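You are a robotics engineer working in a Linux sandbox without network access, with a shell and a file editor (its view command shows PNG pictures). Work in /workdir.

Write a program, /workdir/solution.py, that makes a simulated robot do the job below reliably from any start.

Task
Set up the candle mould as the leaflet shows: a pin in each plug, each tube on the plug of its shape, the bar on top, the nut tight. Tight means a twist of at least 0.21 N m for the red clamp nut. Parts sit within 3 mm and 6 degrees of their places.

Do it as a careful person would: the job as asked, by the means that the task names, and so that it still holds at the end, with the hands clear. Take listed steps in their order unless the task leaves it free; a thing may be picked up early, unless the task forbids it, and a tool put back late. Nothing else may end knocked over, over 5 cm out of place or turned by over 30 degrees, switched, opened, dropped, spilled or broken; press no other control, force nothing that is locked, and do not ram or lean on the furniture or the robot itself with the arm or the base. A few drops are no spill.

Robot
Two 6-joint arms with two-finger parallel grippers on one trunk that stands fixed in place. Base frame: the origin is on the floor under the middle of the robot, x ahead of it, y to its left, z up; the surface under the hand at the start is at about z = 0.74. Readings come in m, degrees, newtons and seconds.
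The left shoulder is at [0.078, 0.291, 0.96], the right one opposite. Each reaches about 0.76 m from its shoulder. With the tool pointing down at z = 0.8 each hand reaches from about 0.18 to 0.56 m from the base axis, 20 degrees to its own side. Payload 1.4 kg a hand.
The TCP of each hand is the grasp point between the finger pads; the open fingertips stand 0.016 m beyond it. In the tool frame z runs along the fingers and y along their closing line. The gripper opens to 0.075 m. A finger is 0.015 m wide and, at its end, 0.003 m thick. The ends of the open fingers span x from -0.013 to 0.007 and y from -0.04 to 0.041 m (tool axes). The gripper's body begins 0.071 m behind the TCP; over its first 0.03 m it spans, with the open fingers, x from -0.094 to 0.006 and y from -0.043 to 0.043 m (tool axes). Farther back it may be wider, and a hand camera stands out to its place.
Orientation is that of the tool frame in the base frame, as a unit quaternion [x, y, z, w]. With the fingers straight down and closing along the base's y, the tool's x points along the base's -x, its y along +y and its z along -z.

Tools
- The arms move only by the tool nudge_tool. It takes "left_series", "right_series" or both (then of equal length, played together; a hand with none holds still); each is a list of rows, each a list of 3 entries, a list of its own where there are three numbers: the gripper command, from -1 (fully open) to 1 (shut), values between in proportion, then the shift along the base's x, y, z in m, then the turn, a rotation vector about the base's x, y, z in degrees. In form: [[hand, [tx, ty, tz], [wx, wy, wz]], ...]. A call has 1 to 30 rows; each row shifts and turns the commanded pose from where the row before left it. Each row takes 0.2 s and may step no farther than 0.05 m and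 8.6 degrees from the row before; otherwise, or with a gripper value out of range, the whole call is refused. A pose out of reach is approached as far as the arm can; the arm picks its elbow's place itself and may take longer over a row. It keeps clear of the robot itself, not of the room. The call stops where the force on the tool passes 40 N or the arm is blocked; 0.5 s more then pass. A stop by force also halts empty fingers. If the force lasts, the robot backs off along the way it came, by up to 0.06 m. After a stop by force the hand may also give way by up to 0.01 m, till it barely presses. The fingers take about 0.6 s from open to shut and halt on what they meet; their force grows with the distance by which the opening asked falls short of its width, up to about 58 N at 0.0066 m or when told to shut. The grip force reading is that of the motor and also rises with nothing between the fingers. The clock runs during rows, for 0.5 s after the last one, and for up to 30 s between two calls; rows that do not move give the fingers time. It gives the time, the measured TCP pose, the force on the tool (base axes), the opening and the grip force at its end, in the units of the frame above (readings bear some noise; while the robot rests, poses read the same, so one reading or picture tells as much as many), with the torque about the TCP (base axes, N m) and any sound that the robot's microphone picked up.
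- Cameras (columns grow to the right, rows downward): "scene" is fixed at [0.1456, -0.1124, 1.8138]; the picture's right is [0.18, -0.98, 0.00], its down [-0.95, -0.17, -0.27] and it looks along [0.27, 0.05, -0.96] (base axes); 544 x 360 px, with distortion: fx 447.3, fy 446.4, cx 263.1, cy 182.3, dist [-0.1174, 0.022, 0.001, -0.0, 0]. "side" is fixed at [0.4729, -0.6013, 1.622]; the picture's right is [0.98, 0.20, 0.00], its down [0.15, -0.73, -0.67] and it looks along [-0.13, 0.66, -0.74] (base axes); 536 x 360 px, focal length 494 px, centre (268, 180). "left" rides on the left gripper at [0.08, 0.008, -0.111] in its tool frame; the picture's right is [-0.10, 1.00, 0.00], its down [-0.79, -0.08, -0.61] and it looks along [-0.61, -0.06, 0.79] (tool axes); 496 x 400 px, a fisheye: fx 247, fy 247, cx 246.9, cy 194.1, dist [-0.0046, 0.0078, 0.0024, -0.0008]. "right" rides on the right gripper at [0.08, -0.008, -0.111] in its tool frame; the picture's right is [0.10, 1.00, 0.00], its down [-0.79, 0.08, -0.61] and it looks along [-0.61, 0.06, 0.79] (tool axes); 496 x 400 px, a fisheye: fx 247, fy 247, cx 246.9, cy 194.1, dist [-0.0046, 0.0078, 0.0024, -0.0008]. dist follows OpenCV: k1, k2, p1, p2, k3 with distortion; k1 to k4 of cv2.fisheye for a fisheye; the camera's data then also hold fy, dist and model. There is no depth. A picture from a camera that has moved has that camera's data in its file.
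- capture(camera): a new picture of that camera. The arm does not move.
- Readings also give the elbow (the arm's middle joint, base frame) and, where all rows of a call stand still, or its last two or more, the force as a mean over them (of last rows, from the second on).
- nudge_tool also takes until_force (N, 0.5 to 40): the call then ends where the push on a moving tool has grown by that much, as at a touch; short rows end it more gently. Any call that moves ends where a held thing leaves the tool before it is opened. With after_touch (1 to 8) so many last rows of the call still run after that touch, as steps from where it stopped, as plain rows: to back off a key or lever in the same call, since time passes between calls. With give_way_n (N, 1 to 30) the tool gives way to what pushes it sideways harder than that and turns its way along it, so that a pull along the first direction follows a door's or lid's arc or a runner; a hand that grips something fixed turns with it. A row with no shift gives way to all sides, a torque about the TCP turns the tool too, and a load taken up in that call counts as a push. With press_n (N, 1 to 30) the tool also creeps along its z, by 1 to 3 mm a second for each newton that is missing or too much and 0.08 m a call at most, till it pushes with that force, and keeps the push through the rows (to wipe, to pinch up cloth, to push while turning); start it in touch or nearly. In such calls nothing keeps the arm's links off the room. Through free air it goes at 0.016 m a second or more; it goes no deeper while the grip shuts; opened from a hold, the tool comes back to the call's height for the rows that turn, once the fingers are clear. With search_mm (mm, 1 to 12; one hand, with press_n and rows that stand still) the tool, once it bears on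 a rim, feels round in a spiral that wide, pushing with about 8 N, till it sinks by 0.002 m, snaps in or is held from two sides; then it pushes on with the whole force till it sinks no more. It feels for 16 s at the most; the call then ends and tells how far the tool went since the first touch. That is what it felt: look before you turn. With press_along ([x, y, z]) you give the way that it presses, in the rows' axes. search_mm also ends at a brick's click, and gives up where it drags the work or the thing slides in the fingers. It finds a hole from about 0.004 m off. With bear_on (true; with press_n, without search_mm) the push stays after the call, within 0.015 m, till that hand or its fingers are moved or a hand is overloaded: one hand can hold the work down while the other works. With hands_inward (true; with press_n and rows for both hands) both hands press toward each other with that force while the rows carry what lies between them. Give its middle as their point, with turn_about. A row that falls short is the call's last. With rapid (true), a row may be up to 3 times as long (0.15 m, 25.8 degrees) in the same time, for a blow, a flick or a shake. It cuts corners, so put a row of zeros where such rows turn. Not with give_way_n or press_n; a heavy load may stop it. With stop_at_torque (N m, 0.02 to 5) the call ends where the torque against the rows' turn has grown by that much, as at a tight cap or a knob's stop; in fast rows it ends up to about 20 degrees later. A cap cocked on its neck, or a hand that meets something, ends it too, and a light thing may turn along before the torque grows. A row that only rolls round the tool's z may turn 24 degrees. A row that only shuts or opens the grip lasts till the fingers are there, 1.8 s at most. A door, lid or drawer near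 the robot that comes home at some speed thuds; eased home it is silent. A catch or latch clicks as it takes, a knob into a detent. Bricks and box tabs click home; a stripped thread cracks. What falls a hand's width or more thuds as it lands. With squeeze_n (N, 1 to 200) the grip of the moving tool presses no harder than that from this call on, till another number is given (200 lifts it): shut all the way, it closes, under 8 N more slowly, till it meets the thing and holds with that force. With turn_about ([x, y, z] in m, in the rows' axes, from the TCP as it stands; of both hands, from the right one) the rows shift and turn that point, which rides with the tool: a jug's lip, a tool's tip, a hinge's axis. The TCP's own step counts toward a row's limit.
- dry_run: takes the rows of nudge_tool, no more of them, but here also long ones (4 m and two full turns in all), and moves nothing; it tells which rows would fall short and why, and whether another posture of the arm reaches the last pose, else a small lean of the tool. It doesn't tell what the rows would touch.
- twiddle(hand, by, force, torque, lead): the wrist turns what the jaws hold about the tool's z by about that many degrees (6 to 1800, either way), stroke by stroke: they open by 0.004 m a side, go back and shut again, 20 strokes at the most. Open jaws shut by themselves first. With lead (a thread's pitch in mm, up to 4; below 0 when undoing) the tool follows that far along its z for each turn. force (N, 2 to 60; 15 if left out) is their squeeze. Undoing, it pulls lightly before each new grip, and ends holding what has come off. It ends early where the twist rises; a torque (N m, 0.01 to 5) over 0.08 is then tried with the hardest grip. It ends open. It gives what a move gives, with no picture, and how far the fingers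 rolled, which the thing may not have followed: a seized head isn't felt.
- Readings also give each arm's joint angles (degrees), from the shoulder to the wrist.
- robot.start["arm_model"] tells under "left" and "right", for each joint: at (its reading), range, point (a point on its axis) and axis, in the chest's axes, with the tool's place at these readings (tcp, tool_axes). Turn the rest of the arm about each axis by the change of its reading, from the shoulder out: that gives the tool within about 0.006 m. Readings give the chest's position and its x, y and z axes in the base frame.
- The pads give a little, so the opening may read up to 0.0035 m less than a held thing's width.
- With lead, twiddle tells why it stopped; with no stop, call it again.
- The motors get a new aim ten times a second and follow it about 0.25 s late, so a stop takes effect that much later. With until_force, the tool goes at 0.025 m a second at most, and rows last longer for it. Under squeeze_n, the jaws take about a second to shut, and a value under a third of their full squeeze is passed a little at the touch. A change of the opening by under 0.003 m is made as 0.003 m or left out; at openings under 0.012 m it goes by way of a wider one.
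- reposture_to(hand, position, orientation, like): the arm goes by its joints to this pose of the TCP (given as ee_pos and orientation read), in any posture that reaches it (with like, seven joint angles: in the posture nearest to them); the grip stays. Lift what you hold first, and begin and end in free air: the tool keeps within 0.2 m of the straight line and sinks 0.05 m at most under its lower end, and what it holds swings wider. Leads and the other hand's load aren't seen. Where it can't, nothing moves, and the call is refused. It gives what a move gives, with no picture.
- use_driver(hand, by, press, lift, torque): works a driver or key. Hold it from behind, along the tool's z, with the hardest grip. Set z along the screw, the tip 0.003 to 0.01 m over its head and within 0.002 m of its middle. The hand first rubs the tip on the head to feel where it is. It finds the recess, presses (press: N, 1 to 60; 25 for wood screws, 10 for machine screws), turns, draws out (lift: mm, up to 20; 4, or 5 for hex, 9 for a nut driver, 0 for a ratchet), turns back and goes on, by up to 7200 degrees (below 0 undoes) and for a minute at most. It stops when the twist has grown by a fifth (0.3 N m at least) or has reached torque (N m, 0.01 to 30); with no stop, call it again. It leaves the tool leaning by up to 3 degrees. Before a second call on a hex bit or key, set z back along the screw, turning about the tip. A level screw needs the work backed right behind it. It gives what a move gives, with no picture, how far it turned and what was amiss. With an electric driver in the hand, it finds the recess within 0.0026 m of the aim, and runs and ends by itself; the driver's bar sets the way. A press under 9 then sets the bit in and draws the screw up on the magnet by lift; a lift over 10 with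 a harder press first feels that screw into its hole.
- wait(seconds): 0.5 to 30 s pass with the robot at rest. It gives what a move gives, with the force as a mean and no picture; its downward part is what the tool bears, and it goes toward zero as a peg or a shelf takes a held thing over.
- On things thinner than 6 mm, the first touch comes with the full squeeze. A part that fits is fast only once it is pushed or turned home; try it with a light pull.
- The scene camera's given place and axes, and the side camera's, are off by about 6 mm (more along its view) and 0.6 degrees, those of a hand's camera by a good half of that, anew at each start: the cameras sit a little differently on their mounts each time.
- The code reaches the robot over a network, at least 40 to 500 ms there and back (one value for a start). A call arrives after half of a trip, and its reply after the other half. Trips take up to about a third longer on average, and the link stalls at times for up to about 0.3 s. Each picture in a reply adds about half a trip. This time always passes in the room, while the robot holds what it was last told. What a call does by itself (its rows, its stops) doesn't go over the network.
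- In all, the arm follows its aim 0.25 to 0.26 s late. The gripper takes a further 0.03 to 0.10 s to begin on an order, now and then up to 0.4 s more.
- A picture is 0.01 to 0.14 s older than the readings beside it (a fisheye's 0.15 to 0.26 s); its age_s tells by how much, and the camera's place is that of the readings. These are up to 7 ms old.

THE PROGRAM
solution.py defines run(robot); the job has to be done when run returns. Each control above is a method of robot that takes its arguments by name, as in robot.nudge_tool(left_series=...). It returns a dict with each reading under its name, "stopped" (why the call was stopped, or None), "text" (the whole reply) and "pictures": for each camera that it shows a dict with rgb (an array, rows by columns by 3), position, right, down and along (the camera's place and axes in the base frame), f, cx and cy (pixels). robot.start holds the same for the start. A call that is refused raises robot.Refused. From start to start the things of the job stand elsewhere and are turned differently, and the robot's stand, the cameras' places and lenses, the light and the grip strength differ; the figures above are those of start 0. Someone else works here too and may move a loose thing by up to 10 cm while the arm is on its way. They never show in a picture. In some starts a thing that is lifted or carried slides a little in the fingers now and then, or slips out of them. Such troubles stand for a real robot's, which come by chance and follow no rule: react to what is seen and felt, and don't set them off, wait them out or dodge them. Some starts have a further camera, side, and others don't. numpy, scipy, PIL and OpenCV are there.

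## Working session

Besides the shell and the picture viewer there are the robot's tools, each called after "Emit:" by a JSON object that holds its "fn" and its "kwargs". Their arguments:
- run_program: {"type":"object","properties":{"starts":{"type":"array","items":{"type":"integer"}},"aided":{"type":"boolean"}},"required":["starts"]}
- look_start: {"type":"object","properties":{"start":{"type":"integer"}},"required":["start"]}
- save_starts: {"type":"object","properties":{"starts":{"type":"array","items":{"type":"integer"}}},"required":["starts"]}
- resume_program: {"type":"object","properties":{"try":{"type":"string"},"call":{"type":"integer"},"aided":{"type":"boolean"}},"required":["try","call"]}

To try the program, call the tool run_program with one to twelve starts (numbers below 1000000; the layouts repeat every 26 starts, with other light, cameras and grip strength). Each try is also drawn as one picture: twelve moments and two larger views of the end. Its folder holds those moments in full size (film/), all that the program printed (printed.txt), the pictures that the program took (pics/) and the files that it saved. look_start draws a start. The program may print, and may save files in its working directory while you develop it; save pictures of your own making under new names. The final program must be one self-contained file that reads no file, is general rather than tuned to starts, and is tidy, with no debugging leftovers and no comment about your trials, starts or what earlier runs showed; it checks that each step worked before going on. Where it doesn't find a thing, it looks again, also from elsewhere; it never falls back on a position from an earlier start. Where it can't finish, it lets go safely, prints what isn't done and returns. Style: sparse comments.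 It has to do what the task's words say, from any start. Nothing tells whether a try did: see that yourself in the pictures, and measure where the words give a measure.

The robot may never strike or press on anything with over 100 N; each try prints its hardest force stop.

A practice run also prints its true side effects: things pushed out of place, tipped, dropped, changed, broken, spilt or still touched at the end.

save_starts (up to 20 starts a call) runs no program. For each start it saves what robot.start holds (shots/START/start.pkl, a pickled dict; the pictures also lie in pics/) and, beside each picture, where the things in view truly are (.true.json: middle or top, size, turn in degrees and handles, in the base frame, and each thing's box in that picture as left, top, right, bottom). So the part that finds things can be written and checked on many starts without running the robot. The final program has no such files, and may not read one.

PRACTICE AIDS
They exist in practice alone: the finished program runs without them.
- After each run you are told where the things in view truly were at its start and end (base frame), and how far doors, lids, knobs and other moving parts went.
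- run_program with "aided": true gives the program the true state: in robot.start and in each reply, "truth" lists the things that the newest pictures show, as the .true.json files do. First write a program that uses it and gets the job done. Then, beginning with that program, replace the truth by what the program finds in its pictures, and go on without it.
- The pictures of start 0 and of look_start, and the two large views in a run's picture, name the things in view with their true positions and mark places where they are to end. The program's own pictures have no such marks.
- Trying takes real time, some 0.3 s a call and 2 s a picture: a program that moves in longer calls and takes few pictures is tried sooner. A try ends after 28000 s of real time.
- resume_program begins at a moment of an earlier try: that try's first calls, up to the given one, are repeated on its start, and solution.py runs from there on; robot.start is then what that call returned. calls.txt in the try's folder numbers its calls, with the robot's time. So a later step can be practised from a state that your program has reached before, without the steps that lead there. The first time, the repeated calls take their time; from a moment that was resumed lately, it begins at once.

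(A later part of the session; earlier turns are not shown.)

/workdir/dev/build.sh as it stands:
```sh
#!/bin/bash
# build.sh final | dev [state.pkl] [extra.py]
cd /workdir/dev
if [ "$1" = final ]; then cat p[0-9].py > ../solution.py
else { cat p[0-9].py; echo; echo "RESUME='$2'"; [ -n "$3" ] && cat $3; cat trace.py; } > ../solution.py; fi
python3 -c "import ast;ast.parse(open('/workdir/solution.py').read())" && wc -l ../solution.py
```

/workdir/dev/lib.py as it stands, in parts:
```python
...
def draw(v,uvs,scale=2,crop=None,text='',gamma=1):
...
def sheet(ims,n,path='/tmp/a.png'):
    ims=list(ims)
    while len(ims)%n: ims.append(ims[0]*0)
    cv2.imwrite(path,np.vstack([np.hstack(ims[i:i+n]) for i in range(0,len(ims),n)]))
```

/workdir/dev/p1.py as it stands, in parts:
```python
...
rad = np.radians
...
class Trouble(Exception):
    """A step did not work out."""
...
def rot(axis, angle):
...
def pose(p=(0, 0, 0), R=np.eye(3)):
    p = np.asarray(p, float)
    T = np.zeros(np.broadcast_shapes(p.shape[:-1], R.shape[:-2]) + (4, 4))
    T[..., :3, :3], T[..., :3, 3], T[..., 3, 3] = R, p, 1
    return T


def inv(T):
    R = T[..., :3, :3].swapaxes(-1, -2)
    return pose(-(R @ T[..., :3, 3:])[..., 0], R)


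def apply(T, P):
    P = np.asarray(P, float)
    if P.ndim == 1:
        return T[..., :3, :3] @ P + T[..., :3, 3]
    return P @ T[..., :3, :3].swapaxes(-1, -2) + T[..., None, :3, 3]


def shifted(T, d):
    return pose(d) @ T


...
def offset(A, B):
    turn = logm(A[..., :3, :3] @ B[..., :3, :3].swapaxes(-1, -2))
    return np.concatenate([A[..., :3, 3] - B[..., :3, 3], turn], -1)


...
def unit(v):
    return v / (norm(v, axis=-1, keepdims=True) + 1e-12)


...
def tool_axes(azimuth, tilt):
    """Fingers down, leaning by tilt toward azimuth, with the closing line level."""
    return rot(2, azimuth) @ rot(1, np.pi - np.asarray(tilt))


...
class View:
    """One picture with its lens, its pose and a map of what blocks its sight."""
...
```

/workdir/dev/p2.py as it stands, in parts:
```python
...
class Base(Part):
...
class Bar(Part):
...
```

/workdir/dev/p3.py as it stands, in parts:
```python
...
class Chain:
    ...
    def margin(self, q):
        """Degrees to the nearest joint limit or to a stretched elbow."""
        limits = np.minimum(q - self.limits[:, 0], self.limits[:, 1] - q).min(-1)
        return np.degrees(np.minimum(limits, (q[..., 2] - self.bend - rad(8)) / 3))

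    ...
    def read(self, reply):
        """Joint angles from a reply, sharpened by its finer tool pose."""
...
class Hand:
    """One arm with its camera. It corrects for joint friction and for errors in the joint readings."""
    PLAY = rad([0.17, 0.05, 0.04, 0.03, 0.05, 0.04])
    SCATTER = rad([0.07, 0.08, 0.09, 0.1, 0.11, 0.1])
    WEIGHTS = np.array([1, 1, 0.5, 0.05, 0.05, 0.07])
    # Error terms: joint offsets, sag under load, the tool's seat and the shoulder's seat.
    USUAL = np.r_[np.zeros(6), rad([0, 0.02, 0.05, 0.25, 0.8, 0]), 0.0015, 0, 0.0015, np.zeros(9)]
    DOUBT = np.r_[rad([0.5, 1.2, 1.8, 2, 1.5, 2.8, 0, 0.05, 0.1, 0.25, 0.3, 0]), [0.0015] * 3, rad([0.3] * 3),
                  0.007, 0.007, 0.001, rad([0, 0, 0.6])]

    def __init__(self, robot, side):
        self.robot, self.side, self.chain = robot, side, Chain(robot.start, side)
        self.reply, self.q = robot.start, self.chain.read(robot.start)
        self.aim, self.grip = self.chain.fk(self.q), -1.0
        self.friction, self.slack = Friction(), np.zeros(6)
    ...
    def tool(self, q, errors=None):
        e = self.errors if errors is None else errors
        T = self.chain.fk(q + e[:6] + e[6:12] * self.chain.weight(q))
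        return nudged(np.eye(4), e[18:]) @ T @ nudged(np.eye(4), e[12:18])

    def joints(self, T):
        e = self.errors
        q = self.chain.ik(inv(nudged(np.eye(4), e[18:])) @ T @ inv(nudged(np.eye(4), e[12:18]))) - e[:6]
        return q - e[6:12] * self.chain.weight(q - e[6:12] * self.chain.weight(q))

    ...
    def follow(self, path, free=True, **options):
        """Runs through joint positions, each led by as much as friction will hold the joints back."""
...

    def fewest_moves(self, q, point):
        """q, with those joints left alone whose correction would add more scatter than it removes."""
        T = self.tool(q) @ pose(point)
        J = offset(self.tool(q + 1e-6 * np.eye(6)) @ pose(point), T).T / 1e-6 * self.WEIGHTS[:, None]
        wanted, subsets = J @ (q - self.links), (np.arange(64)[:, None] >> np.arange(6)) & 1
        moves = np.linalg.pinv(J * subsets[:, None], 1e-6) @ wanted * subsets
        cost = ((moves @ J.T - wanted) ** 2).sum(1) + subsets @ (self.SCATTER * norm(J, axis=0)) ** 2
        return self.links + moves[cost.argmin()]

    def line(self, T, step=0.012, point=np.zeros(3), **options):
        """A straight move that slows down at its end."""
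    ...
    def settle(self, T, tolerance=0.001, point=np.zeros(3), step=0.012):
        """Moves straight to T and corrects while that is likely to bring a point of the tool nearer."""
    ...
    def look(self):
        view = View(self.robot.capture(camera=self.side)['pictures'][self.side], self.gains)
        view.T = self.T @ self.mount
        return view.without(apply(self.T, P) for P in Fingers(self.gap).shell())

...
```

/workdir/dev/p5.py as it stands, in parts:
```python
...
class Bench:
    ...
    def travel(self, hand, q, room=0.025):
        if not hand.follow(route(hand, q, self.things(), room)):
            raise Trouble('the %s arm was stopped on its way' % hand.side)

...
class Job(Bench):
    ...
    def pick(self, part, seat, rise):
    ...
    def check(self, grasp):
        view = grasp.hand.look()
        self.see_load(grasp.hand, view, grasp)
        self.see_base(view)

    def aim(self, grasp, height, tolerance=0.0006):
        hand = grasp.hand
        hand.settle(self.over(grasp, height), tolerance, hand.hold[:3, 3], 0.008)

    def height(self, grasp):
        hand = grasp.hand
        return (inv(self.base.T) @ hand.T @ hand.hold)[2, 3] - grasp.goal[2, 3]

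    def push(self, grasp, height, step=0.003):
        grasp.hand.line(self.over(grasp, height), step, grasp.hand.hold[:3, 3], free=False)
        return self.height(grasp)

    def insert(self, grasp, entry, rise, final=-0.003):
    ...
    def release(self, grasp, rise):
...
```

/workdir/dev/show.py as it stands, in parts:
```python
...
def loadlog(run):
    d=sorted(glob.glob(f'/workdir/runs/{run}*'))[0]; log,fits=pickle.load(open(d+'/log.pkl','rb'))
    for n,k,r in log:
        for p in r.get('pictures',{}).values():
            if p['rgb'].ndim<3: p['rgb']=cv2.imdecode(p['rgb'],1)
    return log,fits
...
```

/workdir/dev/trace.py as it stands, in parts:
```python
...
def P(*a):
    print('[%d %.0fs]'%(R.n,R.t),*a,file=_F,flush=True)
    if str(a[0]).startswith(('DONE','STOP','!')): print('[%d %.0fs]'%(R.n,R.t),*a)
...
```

```bash
cd /workdir/dev; cat ../runs/011_start8/trace.txt | cut -c1-330 | head -120
```

```text
[239 0s] ==== step 9 set_bar []
[239 0s] choose bar cost 3.1 right tilt 25
[240 436s]   gap 34.0 -> 33.4 force 0.1
[242 440s]       truth [(' pin', [0.478, -0.105, 0.805], -60.0, 3), (' pin', [0.479, -0.048, 0.805], -75.0, 2), (' pin', [0.482, 0.039, 0.805], -75.0, 3), (' pin', [0.479, 0.094, 0.805], -92.0, 2), (' bar', [0.352, 0.035, 0.745], -83.0, 0), (' nut', [0.541, -0.261, 0.747], 30.0, 0), ('base', [0.48, -0.005, 0.796], -90.0, 0), ('l
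[242 440s]     fit bar q 0.70 sup 64 [0.  1.4 0.2 0.5 0.  0.9]
[242 440s]     fit bar q 0.55 sup 42 [-1.   1.7 -0.9  0.1 -0.  -1.3]
[242 440s]     fit bar q 0.38 sup 43 [-4.   1.1 -0.6  0.1  0.   3.1]
[243 442s]    line True [-0.1 -0.5 -1.   0.   0.2 -0.1]
[243 442s]   settled 0.004
[244 442s]       truth [(' pin', [0.478, -0.105, 0.805], -60.0, 3), (' pin', [0.479, -0.048, 0.805], -75.0, 2), (' pin', [0.482, 0.039, 0.805], -75.0, 3), (' pin', [0.479, 0.094, 0.805], -92.0, 2), (' bar', [0.352, 0.035, 0.745], -83.0, 0), (' nut', [0.541, -0.261, 0.747], 30.0, 0), ('base', [0.48, -0.005, 0.796], -90.0, 0), ('l
[244 442s]     fit bar q 0.67 sup 64 [ 1.1 -1.2  0.3  0.6  0.1  0.8]
[244 442s]     fit bar q 0.44 sup 37 [-1.8  1.4 -1.1  0.2  0.  -1.4]
[244 442s]     fit bar q 0.36 sup 40 [-3.   0.5 -0.3  0.2  0.   3. ]
[244 442s]   settled 0.002
[245 445s]    line True [ 0.2  0.5 -0.  -0.3  0.3  0. ]
[245 445s]   settled 0.0012
[246 446s]   gap 0.0 -> 17.1 force 54.9
[247 449s]    line True [-3.1 -2.2 -4.7 -0.5  0.6 -0. ]
[248 450s]    line True [-2.7 -2.5 -4.2 -0.4  0.3  0. ]
[249 450s]       truth [(' pin', [0.478, -0.105, 0.805], -60.0, 3), (' pin', [0.479, -0.048, 0.805], -75.0, 2), (' pin', [0.482, 0.039, 0.805], -75.0, 3), (' pin', [0.479, 0.094, 0.805], -92.0, 2), (' bar', [0.347, 0.031, 0.786], -83.0, 1), (' nut', [0.541, -0.261, 0.747], 30.0, 0), ('base', [0.48, -0.005, 0.796], -90.0, 0), ('l
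[249 450s]     fit bar q 0.56 sup 45 [-0.1 -0.6 -0.3  0.3 -0.  -0. ]
[251 454s]       truth [(' pin', [0.478, -0.105, 0.805], -60.0, 3), (' pin', [0.479, -0.048, 0.805], -75.0, 2), (' pin', [0.482, 0.039, 0.805], -75.0, 3), (' pin', [0.479, 0.094, 0.805], -92.0, 2), (' bar', [0.453, -0.006, 0.877], -90.0, 1), (' nut', [0.541, -0.261, 0.747], 30.0, 0), ('base', [0.48, -0.005, 0.796], -90.0, 0), ('
[251 454s]     fit bar q 0.66 sup 52 [ 0.1 -0.3  0.2 -0.2  0.   0. ]
[251 454s]     fit base q 0.68 sup 4 [ 1.8  0.   0.1 -0.   0.   0.3]
[251 454s]     fit crown q 0.60 sup 37 [0.  0.  1.  0.2 0.2 0. ]
[251 454s]  check [ 0.  27.6 41.4  0.3  0.6 -0.3] gap 0.0171 hold [ 1.2  0.1 -0.5  0.1 -0.   0. ]
[252 456s]    line True [-1.2  0.   1.9 -0.3 -0.1 -0.2]
[252 456s]   settled 0.002
[253 456s]       truth [(' pin', [0.478, -0.105, 0.805], -60.0, 3), (' pin', [0.479, -0.048, 0.805], -75.0, 2), (' pin', [0.482, 0.039, 0.805], -75.0, 3), (' pin', [0.479, 0.094, 0.805], -92.0, 2), (' bar', [0.479, -0.006, 0.873], -90.0, 1), (' nut', [0.541, -0.261, 0.747], 30.0, 0), ('base', [0.48, -0.005, 0.796], -90.0, 0), ('
[253 456s]     fit bar q 0.68 sup 54 [ 0.  -0.1  0.1 -0.   0.  -0. ]
[253 456s]     fit base q 0.54 sup 9 [-0.1 -0.  -0.4 -0.  -0.  -0. ]
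[253 456s]     fit crown q 0.50 sup 8 [-0.  -0.6  0.4  0.   0.  -0.1]
[253 456s]  check [ 0.3  0.6 37.1  0.1  0.2 -0.2] gap 0.0171 hold [ 1.3  0.  -0.6  0.1 -0.   0. ]
[254 458s]    line True [-0.5 -0.3 -3.  -0.4 -0.1  0.1]
[255 460s]    line True [-0.9 -0.5 -1.  -0.2 -0.2  0.1]
[256 461s]    line True [-0.6  0.2  0.1 -0.1 -0.4  0.1]
[256 461s]   settled 0.001
[257 463s]    line True [-0.6  0.3  8.  -0.3 -0.1  0.1]
[257 463s]  push to 13.0 [ 0.3  0.6 21.  -0.1  0.3  0.1] F [-5.7, -4.5, 0.5]
[258 463s]       truth [(' pin', [0.478, -0.105, 0.805], -60.0, 3), (' pin', [0.479, -0.048, 0.805], -75.0, 2), (' pin', [0.482, 0.039, 0.805], -75.0, 3), (' pin', [0.479, 0.094, 0.805], -92.0, 3), (' bar', [0.48, -0.007, 0.857], -90.0, 1), (' nut', [0.541, -0.261, 0.747], 30.0, 0), ('base', [0.48, -0.005, 0.796], -90.0, 0), ('l
[259 469s]  wiggle to 10.0 [ 3.2 -0.4 18.6 -0.3 -0.6  0.3] F [-6.3, -4.2, -0.8]
[260 469s]       truth [(' pin', [0.481, -0.106, 0.805], -60.0, 1), (' pin', [0.479, -0.047, 0.805], -76.0, 3), (' pin', [0.482, 0.039, 0.805], -75.0, 3), (' pin', [0.479, 0.093, 0.805], -91.0, 3), (' bar', [0.481, -0.004, 0.855], -90.0, 0), (' nut', [0.541, -0.261, 0.747], 30.0, 0), ('base', [0.48, -0.005, 0.796], -90.0, 0), ('
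[261 472s]    line True [ 0.6  2.5  9.9  0.4 -0.3  0.2]
[261 472s]  push to 8.6 [ 2.5 -0.6 18.4 -0.3 -0.4  0.2] F [-3.6, -2.6, 1.5]
[262 477s]  wiggle to 7.4 [ 3.5  0.  18.  -0.4 -0.7  0. ] F [-9.8, -6.2, 1.4]
[263 477s]       truth [(' pin', [0.479, -0.105, 0.805], -60.0, 1), (' pin', [0.479, -0.047, 0.805], -74.0, 3), (' pin', [0.482, 0.039, 0.805], -75.0, 2), (' pin', [0.478, 0.094, 0.805], -90.0, 3), (' bar', [0.481, -0.004, 0.855], -90.0, 1), (' nut', [0.541, -0.261, 0.747], 30.0, 0), ('base', [0.48, -0.005, 0.796], -90.0, 0), ('
[264 480s]    line True [ 0.3  2.9 10.2  0.4 -0.5 -0. ]
[264 480s]  push to 8.0 [ 2.9 -0.3 18.2 -0.5 -0.4 -0. ] F [-1.3, -0.3, 3.1]
[265 485s]  wiggle to 7.2 [ 3.6 -0.1 18.7 -0.3 -0.6 -0.1] F [0.1, -0.6, 3.5]
[266 485s]       truth [(' pin', [0.481, -0.106, 0.805], -60.0, 2), (' pin', [0.479, -0.047, 0.805], -74.0, 3), (' pin', [0.482, 0.04, 0.805], -75.0, 2), (' pin', [0.478, 0.094, 0.805], -87.0, 3), (' bar', [0.481, -0.004, 0.855], -91.0, 0), (' nut', [0.541, -0.261, 0.747], 30.0, 0), ('base', [0.48, -0.005, 0.796], -90.0, 0), ('l
[267 488s]    line True [ 0.2  3.1  9.9  0.4 -0.2 -0.1]
[267 488s]  push to 8.7 [ 3.1 -0.2 18.6 -0.2 -0.4 -0.1] F [-2.4, -1.3, 2.8]
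[269 490s]   gap 25.0 -> 25.1 force 0.1
[270 493s]    line True [ 2.6  1.7  3.6  0.5 -0.8  0.1]
[271 493s]       truth [(' pin', [0.478, -0.105, 0.805], -60.0, 3), (' pin', [0.479, -0.048, 0.805], -74.0, 3), (' pin', [0.479, 0.04, 0.805], -75.0, 1), (' pin', [0.478, 0.094, 0.805], -87.0, 3), (' bar', [0.483, -0.005, 0.852], -91.0, 33), (' nut', [0.541, -0.261, 0.747], 30.0, 0), ('base', [0.48, -0.005, 0.796], -90.0, 0), ('
[271 493s]     fit base q 0.46 sup 8 [-0.8  0.6 -0.1  0.  -0.   0.1]
[271 493s]     fit crown q 0.30 sup 27 [-0.1  0.2  0.4 -0.1 -0.1 -0.1]
[271 493s] ==== step 10 set_nut []
[271 493s] choose nut cost 3.5 right tilt 20
[272 495s]   gap 48.0 -> 47.9 force 0.1
[275 505s]       truth [(' pin', [0.478, -0.105, 0.805], -60.0, 3), (' pin', [0.479, -0.048, 0.805], -74.0, 3), (' pin', [0.479, 0.04, 0.805], -75.0, 1), (' pin', [0.478, 0.094, 0.805], -87.0, 3), (' bar', [0.483, -0.005, 0.852], -91.0, 33), (' nut', [0.541, -0.261, 0.747], 30.0, 0), ('lock', [0.415, -0.203, 0.753], -103.0, 0)]
[275 505s]     fit nut q 0.86 sup 40 [ 0.6  0.7  0.1 -0.1 -0.   0. ]
[275 505s]     fit nut q 0.19 sup 5 [ 9.   4.4 -0.1 -0.   0.  -0. ]
[276 507s]    line True [ 2.1  0.4  1.1  0.5 -0.2 -0. ]
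[276 507s]   settled 0.004
[277 507s]       truth [(' pin', [0.478, -0.105, 0.805], -60.0, 3), (' pin', [0.479, -0.048, 0.805], -74.0, 3), (' pin', [0.479, 0.04, 0.805], -75.0, 1), (' pin', [0.478, 0.094, 0.805], -87.0, 3), (' bar', [0.483, -0.005, 0.852], -91.0, 33), (' nut', [0.541, -0.261, 0.747], 30.0, 0), ('lock', [0.415, -0.203, 0.753], -103.0, 0)]
[277 507s]     fit nut q 0.82 sup 38 [ 0.   0.8  0.5 -0.1 -0.  -0.2]
[277 507s]     fit nut q 0.06 sup 3 [-0.7 -1.   0.   0.  -0.   0. ]
[278 509s]    line True [-1.2  0.3  0.9  0.5  0.6  0.2]
[278 509s]   settled 0.002
[279 511s]    line True [-0.5  0.4  0.2  0.4  0.2  0.1]
[279 511s]   settled 0.0012
[280 513s]   gap 0.0 -> 29.6 force 26.1
[281 515s]    line True [-0.1  0.3  0.6 -0.1 -0.5 -0.5]
[282 517s]    line True [ 0.8  0.2  2.2 -0.  -0.3  0. ]
[283 517s]       truth [(' pin', [0.478, -0.105, 0.805], -60.0, 3), (' pin', [0.479, -0.048, 0.805], -74.0, 3), (' pin', [0.479, 0.04, 0.805], -75.0, 1), (' pin', [0.478, 0.094, 0.805], -87.0, 3), (' bar', [0.483, -0.005, 0.852], -91.0, 33), (' nut', [0.542, -0.261, 0.801], 29.0, 1), ('lock', [0.415, -0.203, 0.753], -103.0, 0)]
[283 517s]     fit nut q 0.59 sup 20 [ 0.2 -0.2  0.4 -2.1 -0.2 -0. ]
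[285 522s]       truth [(' pin', [0.478, -0.105, 0.805], -60.0, 3), (' pin', [0.479, -0.048, 0.805], -74.0, 3), (' pin', [0.479, 0.04, 0.805], -75.0, 1), (' pin', [0.478, 0.094, 0.805], -87.0, 3), (' bar', [0.483, -0.005, 0.852], -91.0, 33), (' nut', [0.477, -0.004, 0.889], 45.0, 2), ('base', [0.48, -0.005, 0.796], -90.0, 0), ('
[285 522s]     fit nut q 0.70 sup 23 [-0.  -0.2  0.4 -1.3 -0.4 -0. ]
[285 522s]     fit base q 0.45 sup 9 [ 1.4  0.3 -0.2 -0.   0.  -0.1]
[285 522s]     fit crown q 0.27 sup 17 [ 0.  -0.2  0.3  0.1  0.   0.1]
[285 522s]  check [ 0.1  2.5 41.7 -0.7  0.9  0.2] gap 0.0296 hold [ 0.1  0.1 -0.6 -0.2 -3.4 -0.1]
[286 524s]    line True [-1.1 -1.2  0.2  0.1  0.2 -0.1]
[286 524s]   settled 0.003
[287 524s]       truth [(' pin', [0.478, -0.105, 0.805], -60.0, 3), (' pin', [0.478, -0.048, 0.805], -74.0, 3), (' pin', [0.479, 0.04, 0.805], -75.0, 1), (' pin', [0.478, 0.094, 0.805], -87.0, 3), (' bar', [0.482, -0.005, 0.852], -91.0, 32), (' nut', [0.479, -0.006, 0.869], 44.0, 3), ('base', [0.48, -0.005, 0.796], -90.0, 0), ('
[287 524s]     fit nut q 0.70 sup 22 [ 0.  -0.2  0.1 -0.7 -0.3  0. ]
[287 524s]     fit base q 0.46 sup 9 [-0.8  0.6 -0.2 -0.   0.   0. ]
[287 524s]     fit crown q 0.24 sup 15 [0.1 0.4 0.2 0.1 0.  0.1]
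[287 524s]  check [-1.9  0.2 22.3 -0.   0.6 -0.1] gap 0.0296 hold [ 0.1  0.  -0.7 -0.3 -4.2 -0.1]
[288 526s]    line True [ 0.6  1.7  6.   0.6  0.2 -0. ]
[289 527s]    line True [0.6 1.8 5.9 0.5 0.3 0.2]
[290 528s]    line True [0.4 2.  5.3 0.5 0.3 0.1]
[291 530s]    line True [0.4 2.1 5.2 0.5 0.3 0.2]
[291 530s]   settled 0.001
[292 530s]       truth [(' pin', [0.478, -0.105, 0.805], -60.0, 3), (' pin', [0.477, -0.048, 0.805], -75.0, 5), (' pin', [0.48, 0.04, 0.805], -75.0, 1), (' pin', [0.478, 0.094, 0.805], -86.0, 4), (' bar', [0.482, -0.005, 0.852], -92.0, 26), (' nut', [0.481, -0.004, 0.868], 44.0, 4), ('base', [0.48, -0.005, 0.796], -90.0, 0), ('l
[292 530s]     fit nut q 0.79 sup 24 [ 0.  -0.1  0.1 -0.8 -0.3 -0. ]
[292 530s]     fit base q 0.43 sup 8 [-0.7  0.5 -0.4 -0.   0.   0.2]
[292 530s]     fit crown q 0.25 sup 16 [ 0.1  0.7 -0.1 -0.  -0.   0.1]
[292 530s]  check [ 1.5 -1.1 20.4  0.   0.3 -0.1] gap 0.0296 hold [ 0.1 -0.  -0.8 -0.3 -5.1 -0.1]
[292 530s] ==== step 11 finish []
[292 530s] DONE
```

```bash
cd /workdir/dev; python3 show.py 011_start8 250 254 258 260 263 266 -o 239 -z 1.2 -n 3
```

```text
(no output)
```

View /tmp/a.png

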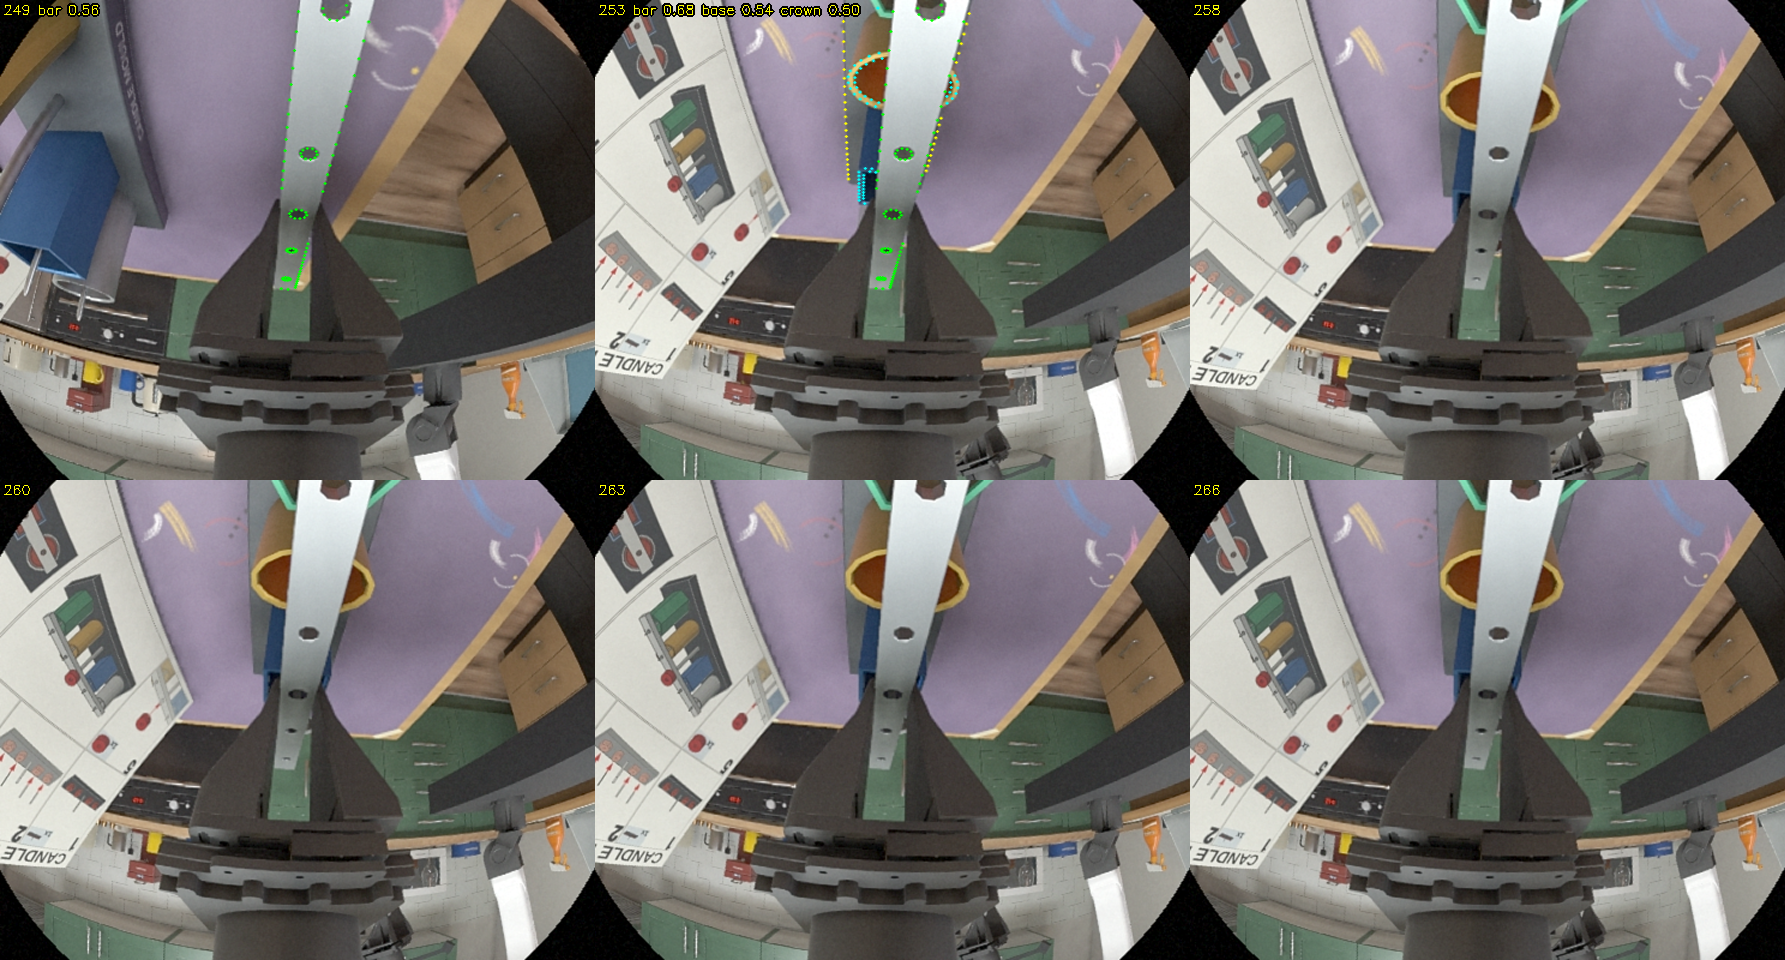

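```bash
cd /workdir/dev; python3 show.py 011_start8 271 285 287 -o 239 -z 1.3 -n 3 -r; cat z2.py; python3 z2.py 2>&1 | tail -40; ls ../runs/011_start8 ../runs/011_start8/film
```

```text
from show import *
for run in sys.argv[1:]:
    log,fits=loadlog(run); last={}
    print(run)
    for i,(n,k,r) in enumerate(log):
        if n=='capture':
            for t in r.get('truth',[]):
                if t['name']=='wick pin' and 0.8<t['centre'][2]<0.807:
                    key=round(t['centre'][1]/.02); v=(t['centre'][:2],t.get('tilt'))
                    if last.get(key)!=v: print(' ',i,v)
                    last[key]=v
../runs/011_start8:
calls.txt
film
film.png
log.pkl
pics
printed.txt
solution.py
state10.pkl
state11.pkl
state9.pkl
trace.txt

../runs/011_start8/film:
00_0s.png
01_27s.png
02_58s.png
03_90s.png
04_115s.png
05_142s.png
06_178s.png
07_226s.png
08_289s.png
09_359s.png
10_445s.png
11_530s.png
```

View /tmp/a.png

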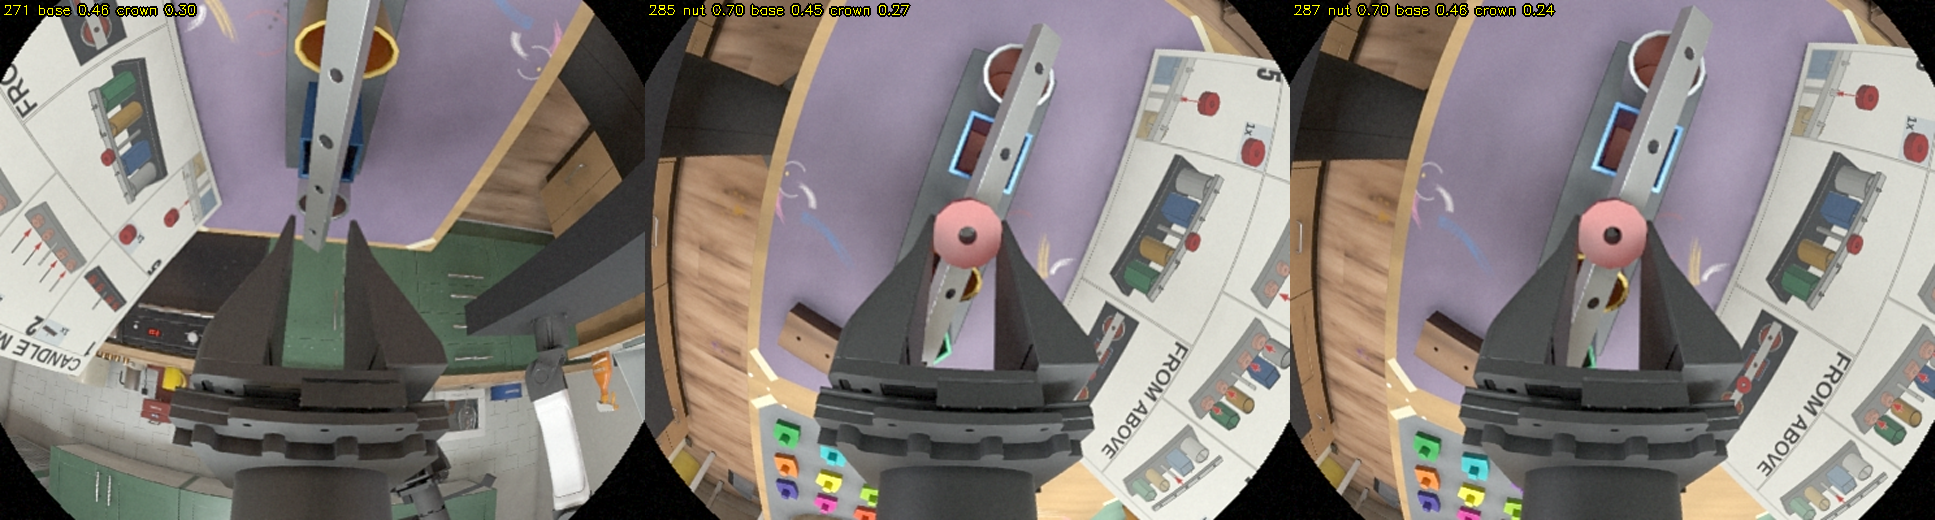

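```bash
cd /workdir/dev; cat > x_under.py <<'EOF'
def show_under(self):
    grasp = self.pick(self.bar, pose((0, 0, Base.PLATE + 0.07)), 0.045)
    hand = grasp.hand; other=[h for h in self.hands if h is not hand][0]
    s=np.sign(other.chain.root[1])
    rnd=np.random.default_rng(0); n=40000
    T=pose(rnd.uniform((0.3,-0.12,1.08),(0.5,0.12,1.2),(n,3)),tool_axes(s*rnd.uniform(0.3,1.6,n),rnd.uniform(1.0,1.7,n))@rot(2,rnd.uniform(-1.6,1.6,n)))
    q=hand.joints(T); ok=hand.chain.margin(q)>8; q,T=q[ok],T[ok]
    B=T@hand.hold
    ok=(-B[:,1,2]*s>0.7); q,T,B=q[ok],T[ok],B[ok]
    best=None
    for k in range(min(len(q),200)):
        m=400
        eye=apply(B[k],(0,0,-0.17))+rnd.normal(0,0.02,(m,3))
        R=tool_axes(-s*rnd.uniform(0.2,1.6,m),rnd.uniform(0.3,1.4,m))
        To=pose(eye-R@other.mount[:3,3],R); qo=other.joints(To)
        d=unit(apply(inv(To@other.mount),B[k][:3,3]))
        c=other.chain.margin(qo)+100*(d[:,2]-1)-100*np.maximum(d[:,1]+0.15,0)-1000*(other.chain.margin(qo)<6)
        j=c.argmax()
        if best is None or c[j]>best[0]: best=(c[j],q[k],qo[j])
    P('best',best[0],np.degrees(best[1]),np.degrees(best[2]))
    self.travel(hand,best[1]); self.travel(other,best[2])
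    other.look()
    T0=other.T
    for d in ((0,0,0.04),(0,0,-0.04),(0,-s*0.03,0)):
        other.line(shifted(T0,d)); other.look()
_steps=Job.steps
Job.steps=lambda s:_steps(s)[:9]+[(show_under.__get__(s),)]
EOF
./build.sh dev /workdir/runs/010_start8/state9.pkl x_under.py
```

```text
1553 ../solution.py
```

Emit:
{"fn": "resume_program", "kwargs": {"try": "010_start8", "call": 239, "aided": true}}

```text
start 8: the program ran to its end; ended at 471 s after 19 calls; force stops 0; side effects: mould bar is still touched; picture: runs/012_start8/film.png
truly, at the start (base frame, m): wick pin middle [0.364, -0.192, 0.793], turned -102.0 degrees; wick pin middle [0.399, -0.199, 0.793], turned -102.0 degrees; wick pin middle [0.434, -0.207, 0.793], turned -102.0 degrees; wick pin middle [0.47, -0.214, 0.793], turned -102.0 degrees; round mould tube middle [0.432, 0.268, 0.775], turned 111.0 degrees; square mould tube middle [0.552, 0.245, 0.775], turned -58.0 degrees; oval mould tube middle [0.553, 0.171, 0.775], turned -105.0 degrees; hexagonal mould tube middle [0.351, 0.221, 0.775], turned -87.0 degrees; wick bar middle [0.352, 0.035, 0.745], turned -83.0 degrees; red clamp nut middle [0.541, -0.261, 0.747], turned 30.0 degrees; orange ring tile middle [0.349, -0.477, 0.754], turned -82.0 degrees; green ring tile middle [0.349, -0.389, 0.754], turned -98.0 degrees; indigo ring tile middle [0.349, -0.565, 0.754], turned -82.0 degrees; yellow ring tile middle [0.423, -0.477, 0.754], turned -98.0 degrees; teal ring tile middle [0.423, -0.389, 0.754], turned -86.0 degrees; magenta ring tile middle [0.423, -0.565, 0.754], turned -98.0 degrees
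truly, at the end (base frame, m): wick pin middle [0.478, -0.105, 0.805], turned -60.0 degrees; wick pin middle [0.479, -0.048, 0.805], turned -75.0 degrees; wick pin middle [0.482, 0.039, 0.805], turned -75.0 degrees; wick pin middle [0.479, 0.094, 0.805], turned -92.0 degrees; round mould tube middle [0.48, 0.095, 0.795], turned 23.0 degrees; square mould tube middle [0.48, 0.039, 0.795], turned -90.0 degrees; oval mould tube middle [0.48, -0.049, 0.795], turned -89.0 degrees; hexagonal mould tube middle [0.48, -0.105, 0.795], turned -91.0 degrees; wick bar middle [0.315, 0.029, 1.101], turned -161.0 degrees; red clamp nut middle [0.541, -0.261, 0.747], turned 30.0 degrees; candle mould base middle [0.48, -0.005, 0.796], turned -90.0 degrees; wick pin block middle [0.415, -0.203, 0.753], turned -103.0 degrees
[258 470s] DONE
```

```bash
cd /workdir/dev; python3 show.py 012_start8 252 254 256 258 -o 239 -z 1.8 -n 2 -r -g 0.6
```

```text
(no output)
```

View /tmp/a.png

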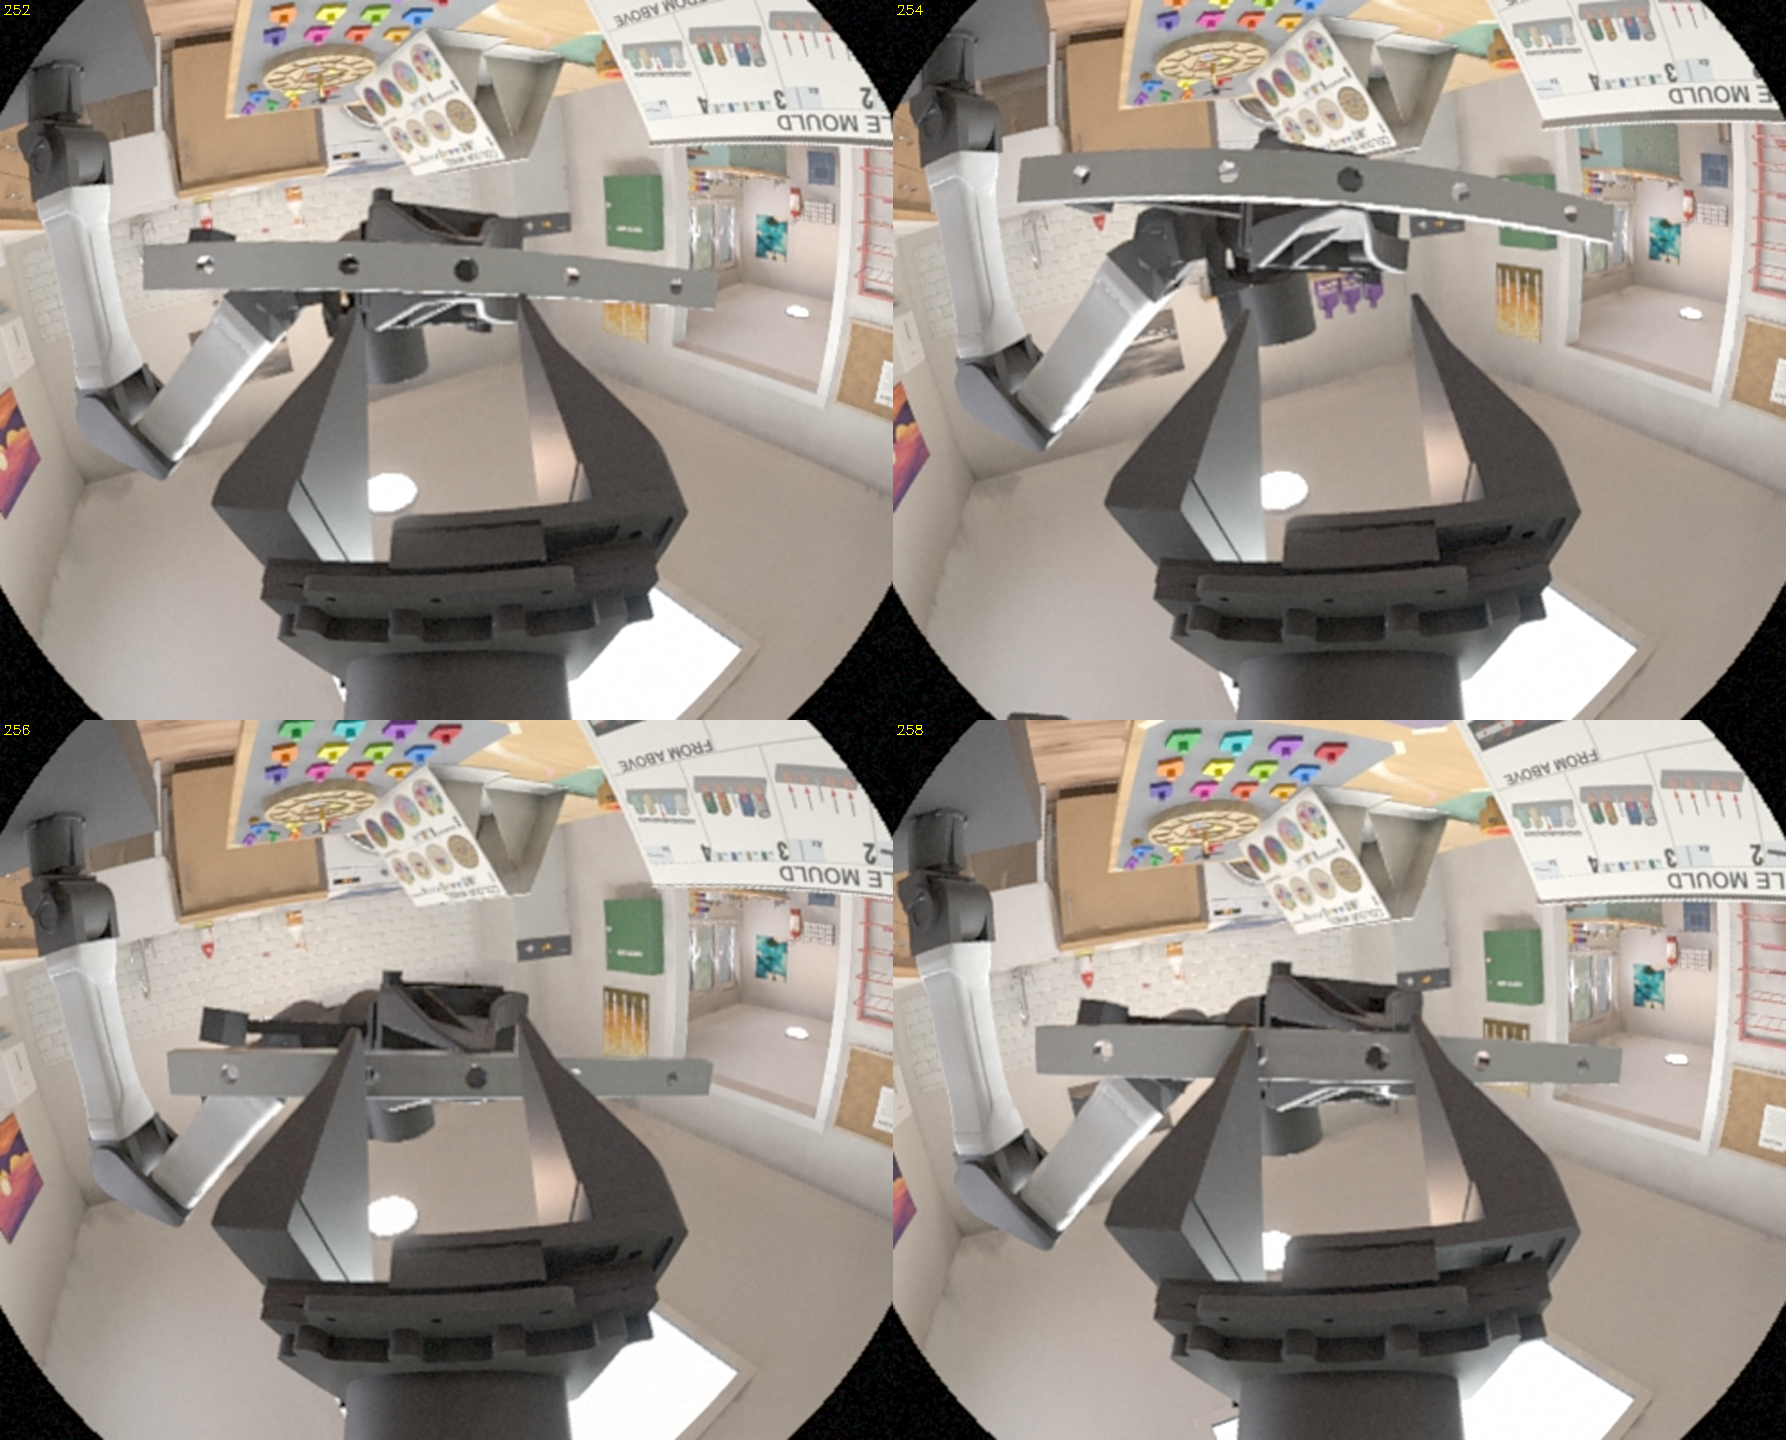

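```bash
cd /workdir/dev; cat > /tmp/m.py <<'EOF'
import sys; sys.path.insert(0,'/workdir/dev')
from show import *
log,fits=loadlog('012_start8')
ims=[]
for c,(x,y) in ((252,(225,148)),(254,(220,98))):
    v=View(list(log[c-239][2]['pictures'].values())[0])
    ims.append(draw(v,[],9,(x,y,110,44),'',0.7))
sheet(ims,1)
EOF
python3 /tmp/m.py; python3 z2.py 010_start8 010_start0 010_start2 | head -70
```

```text
010_start8
  52 ([0.48, -0.105], 0)
  56 ([0.478, -0.105], 3)
  75 ([0.481, -0.049], 1)
  79 ([0.479, -0.048], 2)
  102 ([0.482, 0.039], 2)
  127 ([0.48, 0.095], 0)
  131 ([0.479, 0.094], 2)
  177 ([0.482, 0.039], 3)
  257 ([0.479, 0.095], 2)
  259 ([0.479, 0.094], 3)
  262 ([0.482, 0.04], 4)
  262 ([0.479, 0.095], 1)
  264 ([0.48, 0.04], 2)
  264 ([0.479, 0.095], 2)
  268 ([0.479, -0.105], 2)
  268 ([0.48, 0.039], 0)
  268 ([0.48, 0.094], 1)
  272 ([0.478, -0.105], 3)
010_start0
  61 ([0.48, 0.046], 1)
  65 ([0.481, 0.044], 2)
  101 ([0.48, 0.101], 1)
  105 ([0.478, 0.1], 3)
  131 ([0.481, 0.189], 2)
  135 ([0.48, 0.188], 1)
  162 ([0.482, 0.245], 3)
  166 ([0.482, 0.244], 3)
010_start2
  55 ([0.53, -0.055], 1)
  59 ([0.529, -0.055], 2)
  79 ([0.532, 0.002], 3)
  83 ([0.531, 0.002], 3)
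  103 ([0.531, 0.09], 1)
  107 ([0.53, 0.09], 1)
```

View /tmp/a.png

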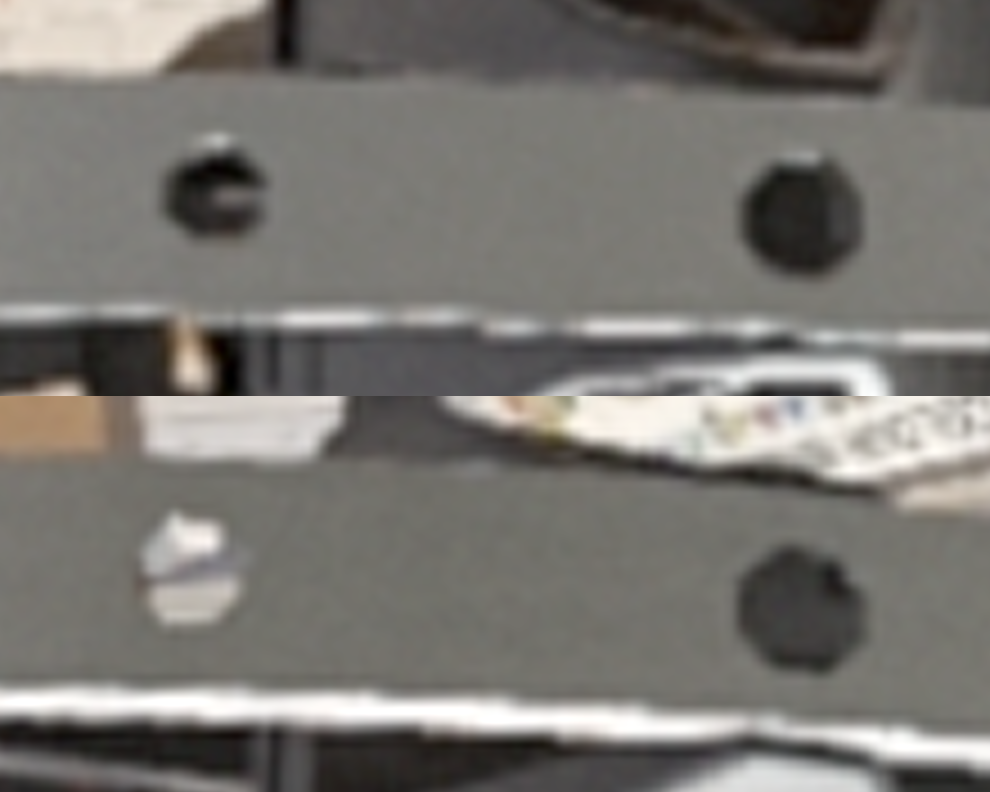

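```bash
cd /workdir/dev
python3 - <<'EOF'
import re
s=open('p3.py').read()
s=s.replace("""    WEIGHTS = np.array([1, 1, 0.5, 0.05, 0.05, 0.07])
""","""    WEIGHTS = np.array([1, 1, 0.5, 0.05, 0.05, 0.07])
    STIFFNESS = np.array([80, 80, 80, 10, 10, 10])
""")
s=s.replace("""    def fewest_moves(self, q, point):
        \"\"\"q, with those joints left alone whose correction would add more scatter than it removes.\"\"\"
        T = self.tool(q) @ pose(point)
        J = offset(self.tool(q + 1e-6 * np.eye(6)) @ pose(point), T).T / 1e-6 * self.WEIGHTS[:, None]
""","""    def jacobian(self, q, point):
        return offset(self.tool(q + 1e-6 * np.eye(6)) @ pose(point), self.tool(q) @ pose(point)).T / 1e-6

    def pushing(self, T, point, force, torque=(0, 0, 0)):
        \"\"\"The joint aims with which a point of the tool, held at T, exerts this force and torque.\"\"\"
        q = self.joints(T)
        return q + np.r_[force, torque] @ self.jacobian(q, point) / self.STIFFNESS

    def fewest_moves(self, q, point):
        \"\"\"q, with those joints left alone whose correction would add more scatter than it removes.\"\"\"
        J = self.jacobian(q, point) * self.WEIGHTS[:, None]
""")
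open('p3.py','w').write(s)
EOF
cat > x_bar.py <<'EOF'
WATCH=('wick bar','wick pin')
Bar.best_tilt=-15
def wiggle(self, grasp, push_x, yaw0):
    hand, t = grasp.hand, np.linspace(0, 1, 30)[1:]
    T = hand.T @ hand.hold
    R = self.base.T[:3,:3]
    G = self.base.T @ grasp.goal
    path=[]
    for s in t:
        B = pose(T[:3,3], rot(2, yaw0 + rad(4)*np.sin(4*np.pi*s)) @ G[:3,:3])
        path.append(hand.pushing(B @ inv(hand.hold), hand.hold[:3,3], R @ (push_x*min(1,3*s),0,-3)))
    hand.follow(path, free=False)
    return self.height(grasp)
Job.wiggle=lambda s,g,h,y: wiggle(s,g,h,y)
def set_bar(self):
    grasp = self.pick(self.bar, pose((0, 0, Base.PLATE + 0.07)), 0.045)
    hand = grasp.hand
    self.travel(hand, hand.joints(self.base.T @ pose((0, 0.025, 0.045)) @ grasp.goal @ inv(hand.hold)))
    self.check(grasp)
    hand.settle(self.base.T @ pose((0, 0.022, 0.03)) @ grasp.goal @ inv(hand.hold),0.002)
    self.check(grasp)
    self.aim(grasp, 0.028, 0.002)
    self.aim(grasp, 0.025, 0.001)
    hand.look()
    h=self.push(grasp, 0.013)
    hand.look()
    for f in (2.5,-2.5,3.5,-3.5,4.5,-4.5):
        if h<0.016: break
        h=self.wiggle(grasp,f,0)
        hand.look()
    if h>=0.016: raise Trouble('bar stuck')
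    self.push(grasp, 0.004)
    self.push(grasp, -0.004)
    hand.look()
    self.release(grasp, 0.05)
Job.set_bar=set_bar
_steps=Job.steps
Job.steps=lambda s:_steps(s)[:10]+[(s.finish,)]
EOF
./build.sh dev /workdir/runs/010_start8/state9.pkl x_bar.py
```

```text
1572 ../solution.py
```

Emit:
{"fn": "resume_program", "kwargs": {"try": "010_start8", "call": 239, "aided": true}}

```text
start 8: the program ran to its end; ended at 494 s after 33 calls; force stops 0; side effects: none; picture: runs/013_start8/film.png
truly, at the start (base frame, m): wick pin middle [0.364, -0.192, 0.793], turned -102.0 degrees; wick pin middle [0.399, -0.199, 0.793], turned -102.0 degrees; wick pin middle [0.434, -0.207, 0.793], turned -102.0 degrees; wick pin middle [0.47, -0.214, 0.793], turned -102.0 degrees; round mould tube middle [0.432, 0.268, 0.775], turned 111.0 degrees; square mould tube middle [0.552, 0.245, 0.775], turned -58.0 degrees; oval mould tube middle [0.553, 0.171, 0.775], turned -105.0 degrees; hexagonal mould tube middle [0.351, 0.221, 0.775], turned -87.0 degrees; wick bar middle [0.352, 0.035, 0.745], turned -83.0 degrees; red clamp nut middle [0.541, -0.261, 0.747], turned 30.0 degrees; orange ring tile middle [0.349, -0.477, 0.754], turned -82.0 degrees; green ring tile middle [0.349, -0.389, 0.754], turned -98.0 degrees; indigo ring tile middle [0.349, -0.565, 0.754], turned -82.0 degrees; yellow ring tile middle [0.423, -0.477, 0.754], turned -98.0 degrees; teal ring tile middle [0.423, -0.389, 0.754], turned -86.0 degrees; magenta ring tile middle [0.423, -0.565, 0.754], turned -98.0 degrees
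truly, at the end (base frame, m): wick pin middle [0.48, -0.105, 0.805], turned -60.0 degrees; wick pin middle [0.481, -0.048, 0.805], turned -76.0 degrees; round mould tube middle [0.48, 0.095, 0.795], turned 23.0 degrees; square mould tube middle [0.48, 0.039, 0.795], turned -90.0 degrees; oval mould tube middle [0.48, -0.049, 0.795], turned -89.0 degrees; hexagonal mould tube middle [0.48, -0.105, 0.795], turned -91.0 degrees; wick bar middle [0.481, -0.005, 0.835], turned -90.0 degrees; red clamp nut middle [0.541, -0.261, 0.747], turned 30.0 degrees; candle mould base middle [0.48, -0.005, 0.796], turned -90.0 degrees; leaflet middle [0.709, 0.018, 0.873], turned -89.0 degrees; wick pin block middle [0.415, -0.203, 0.753], turned -103.0 degrees; violet ring tile middle [0.497, -0.389, 0.754], turned -90.0 degrees; teal ring tile middle [0.423, -0.389, 0.754], turned -86.0 degrees; red ring tile middle [0.571, -0.389, 0.754], turned -86.0 degrees; green ring tile middle [0.349, -0.389, 0.754], turned -98.0 degrees; leaflet middle [0.909, -0.05, 0.873], turned 90.0 degrees
[272 494s] DONE
```

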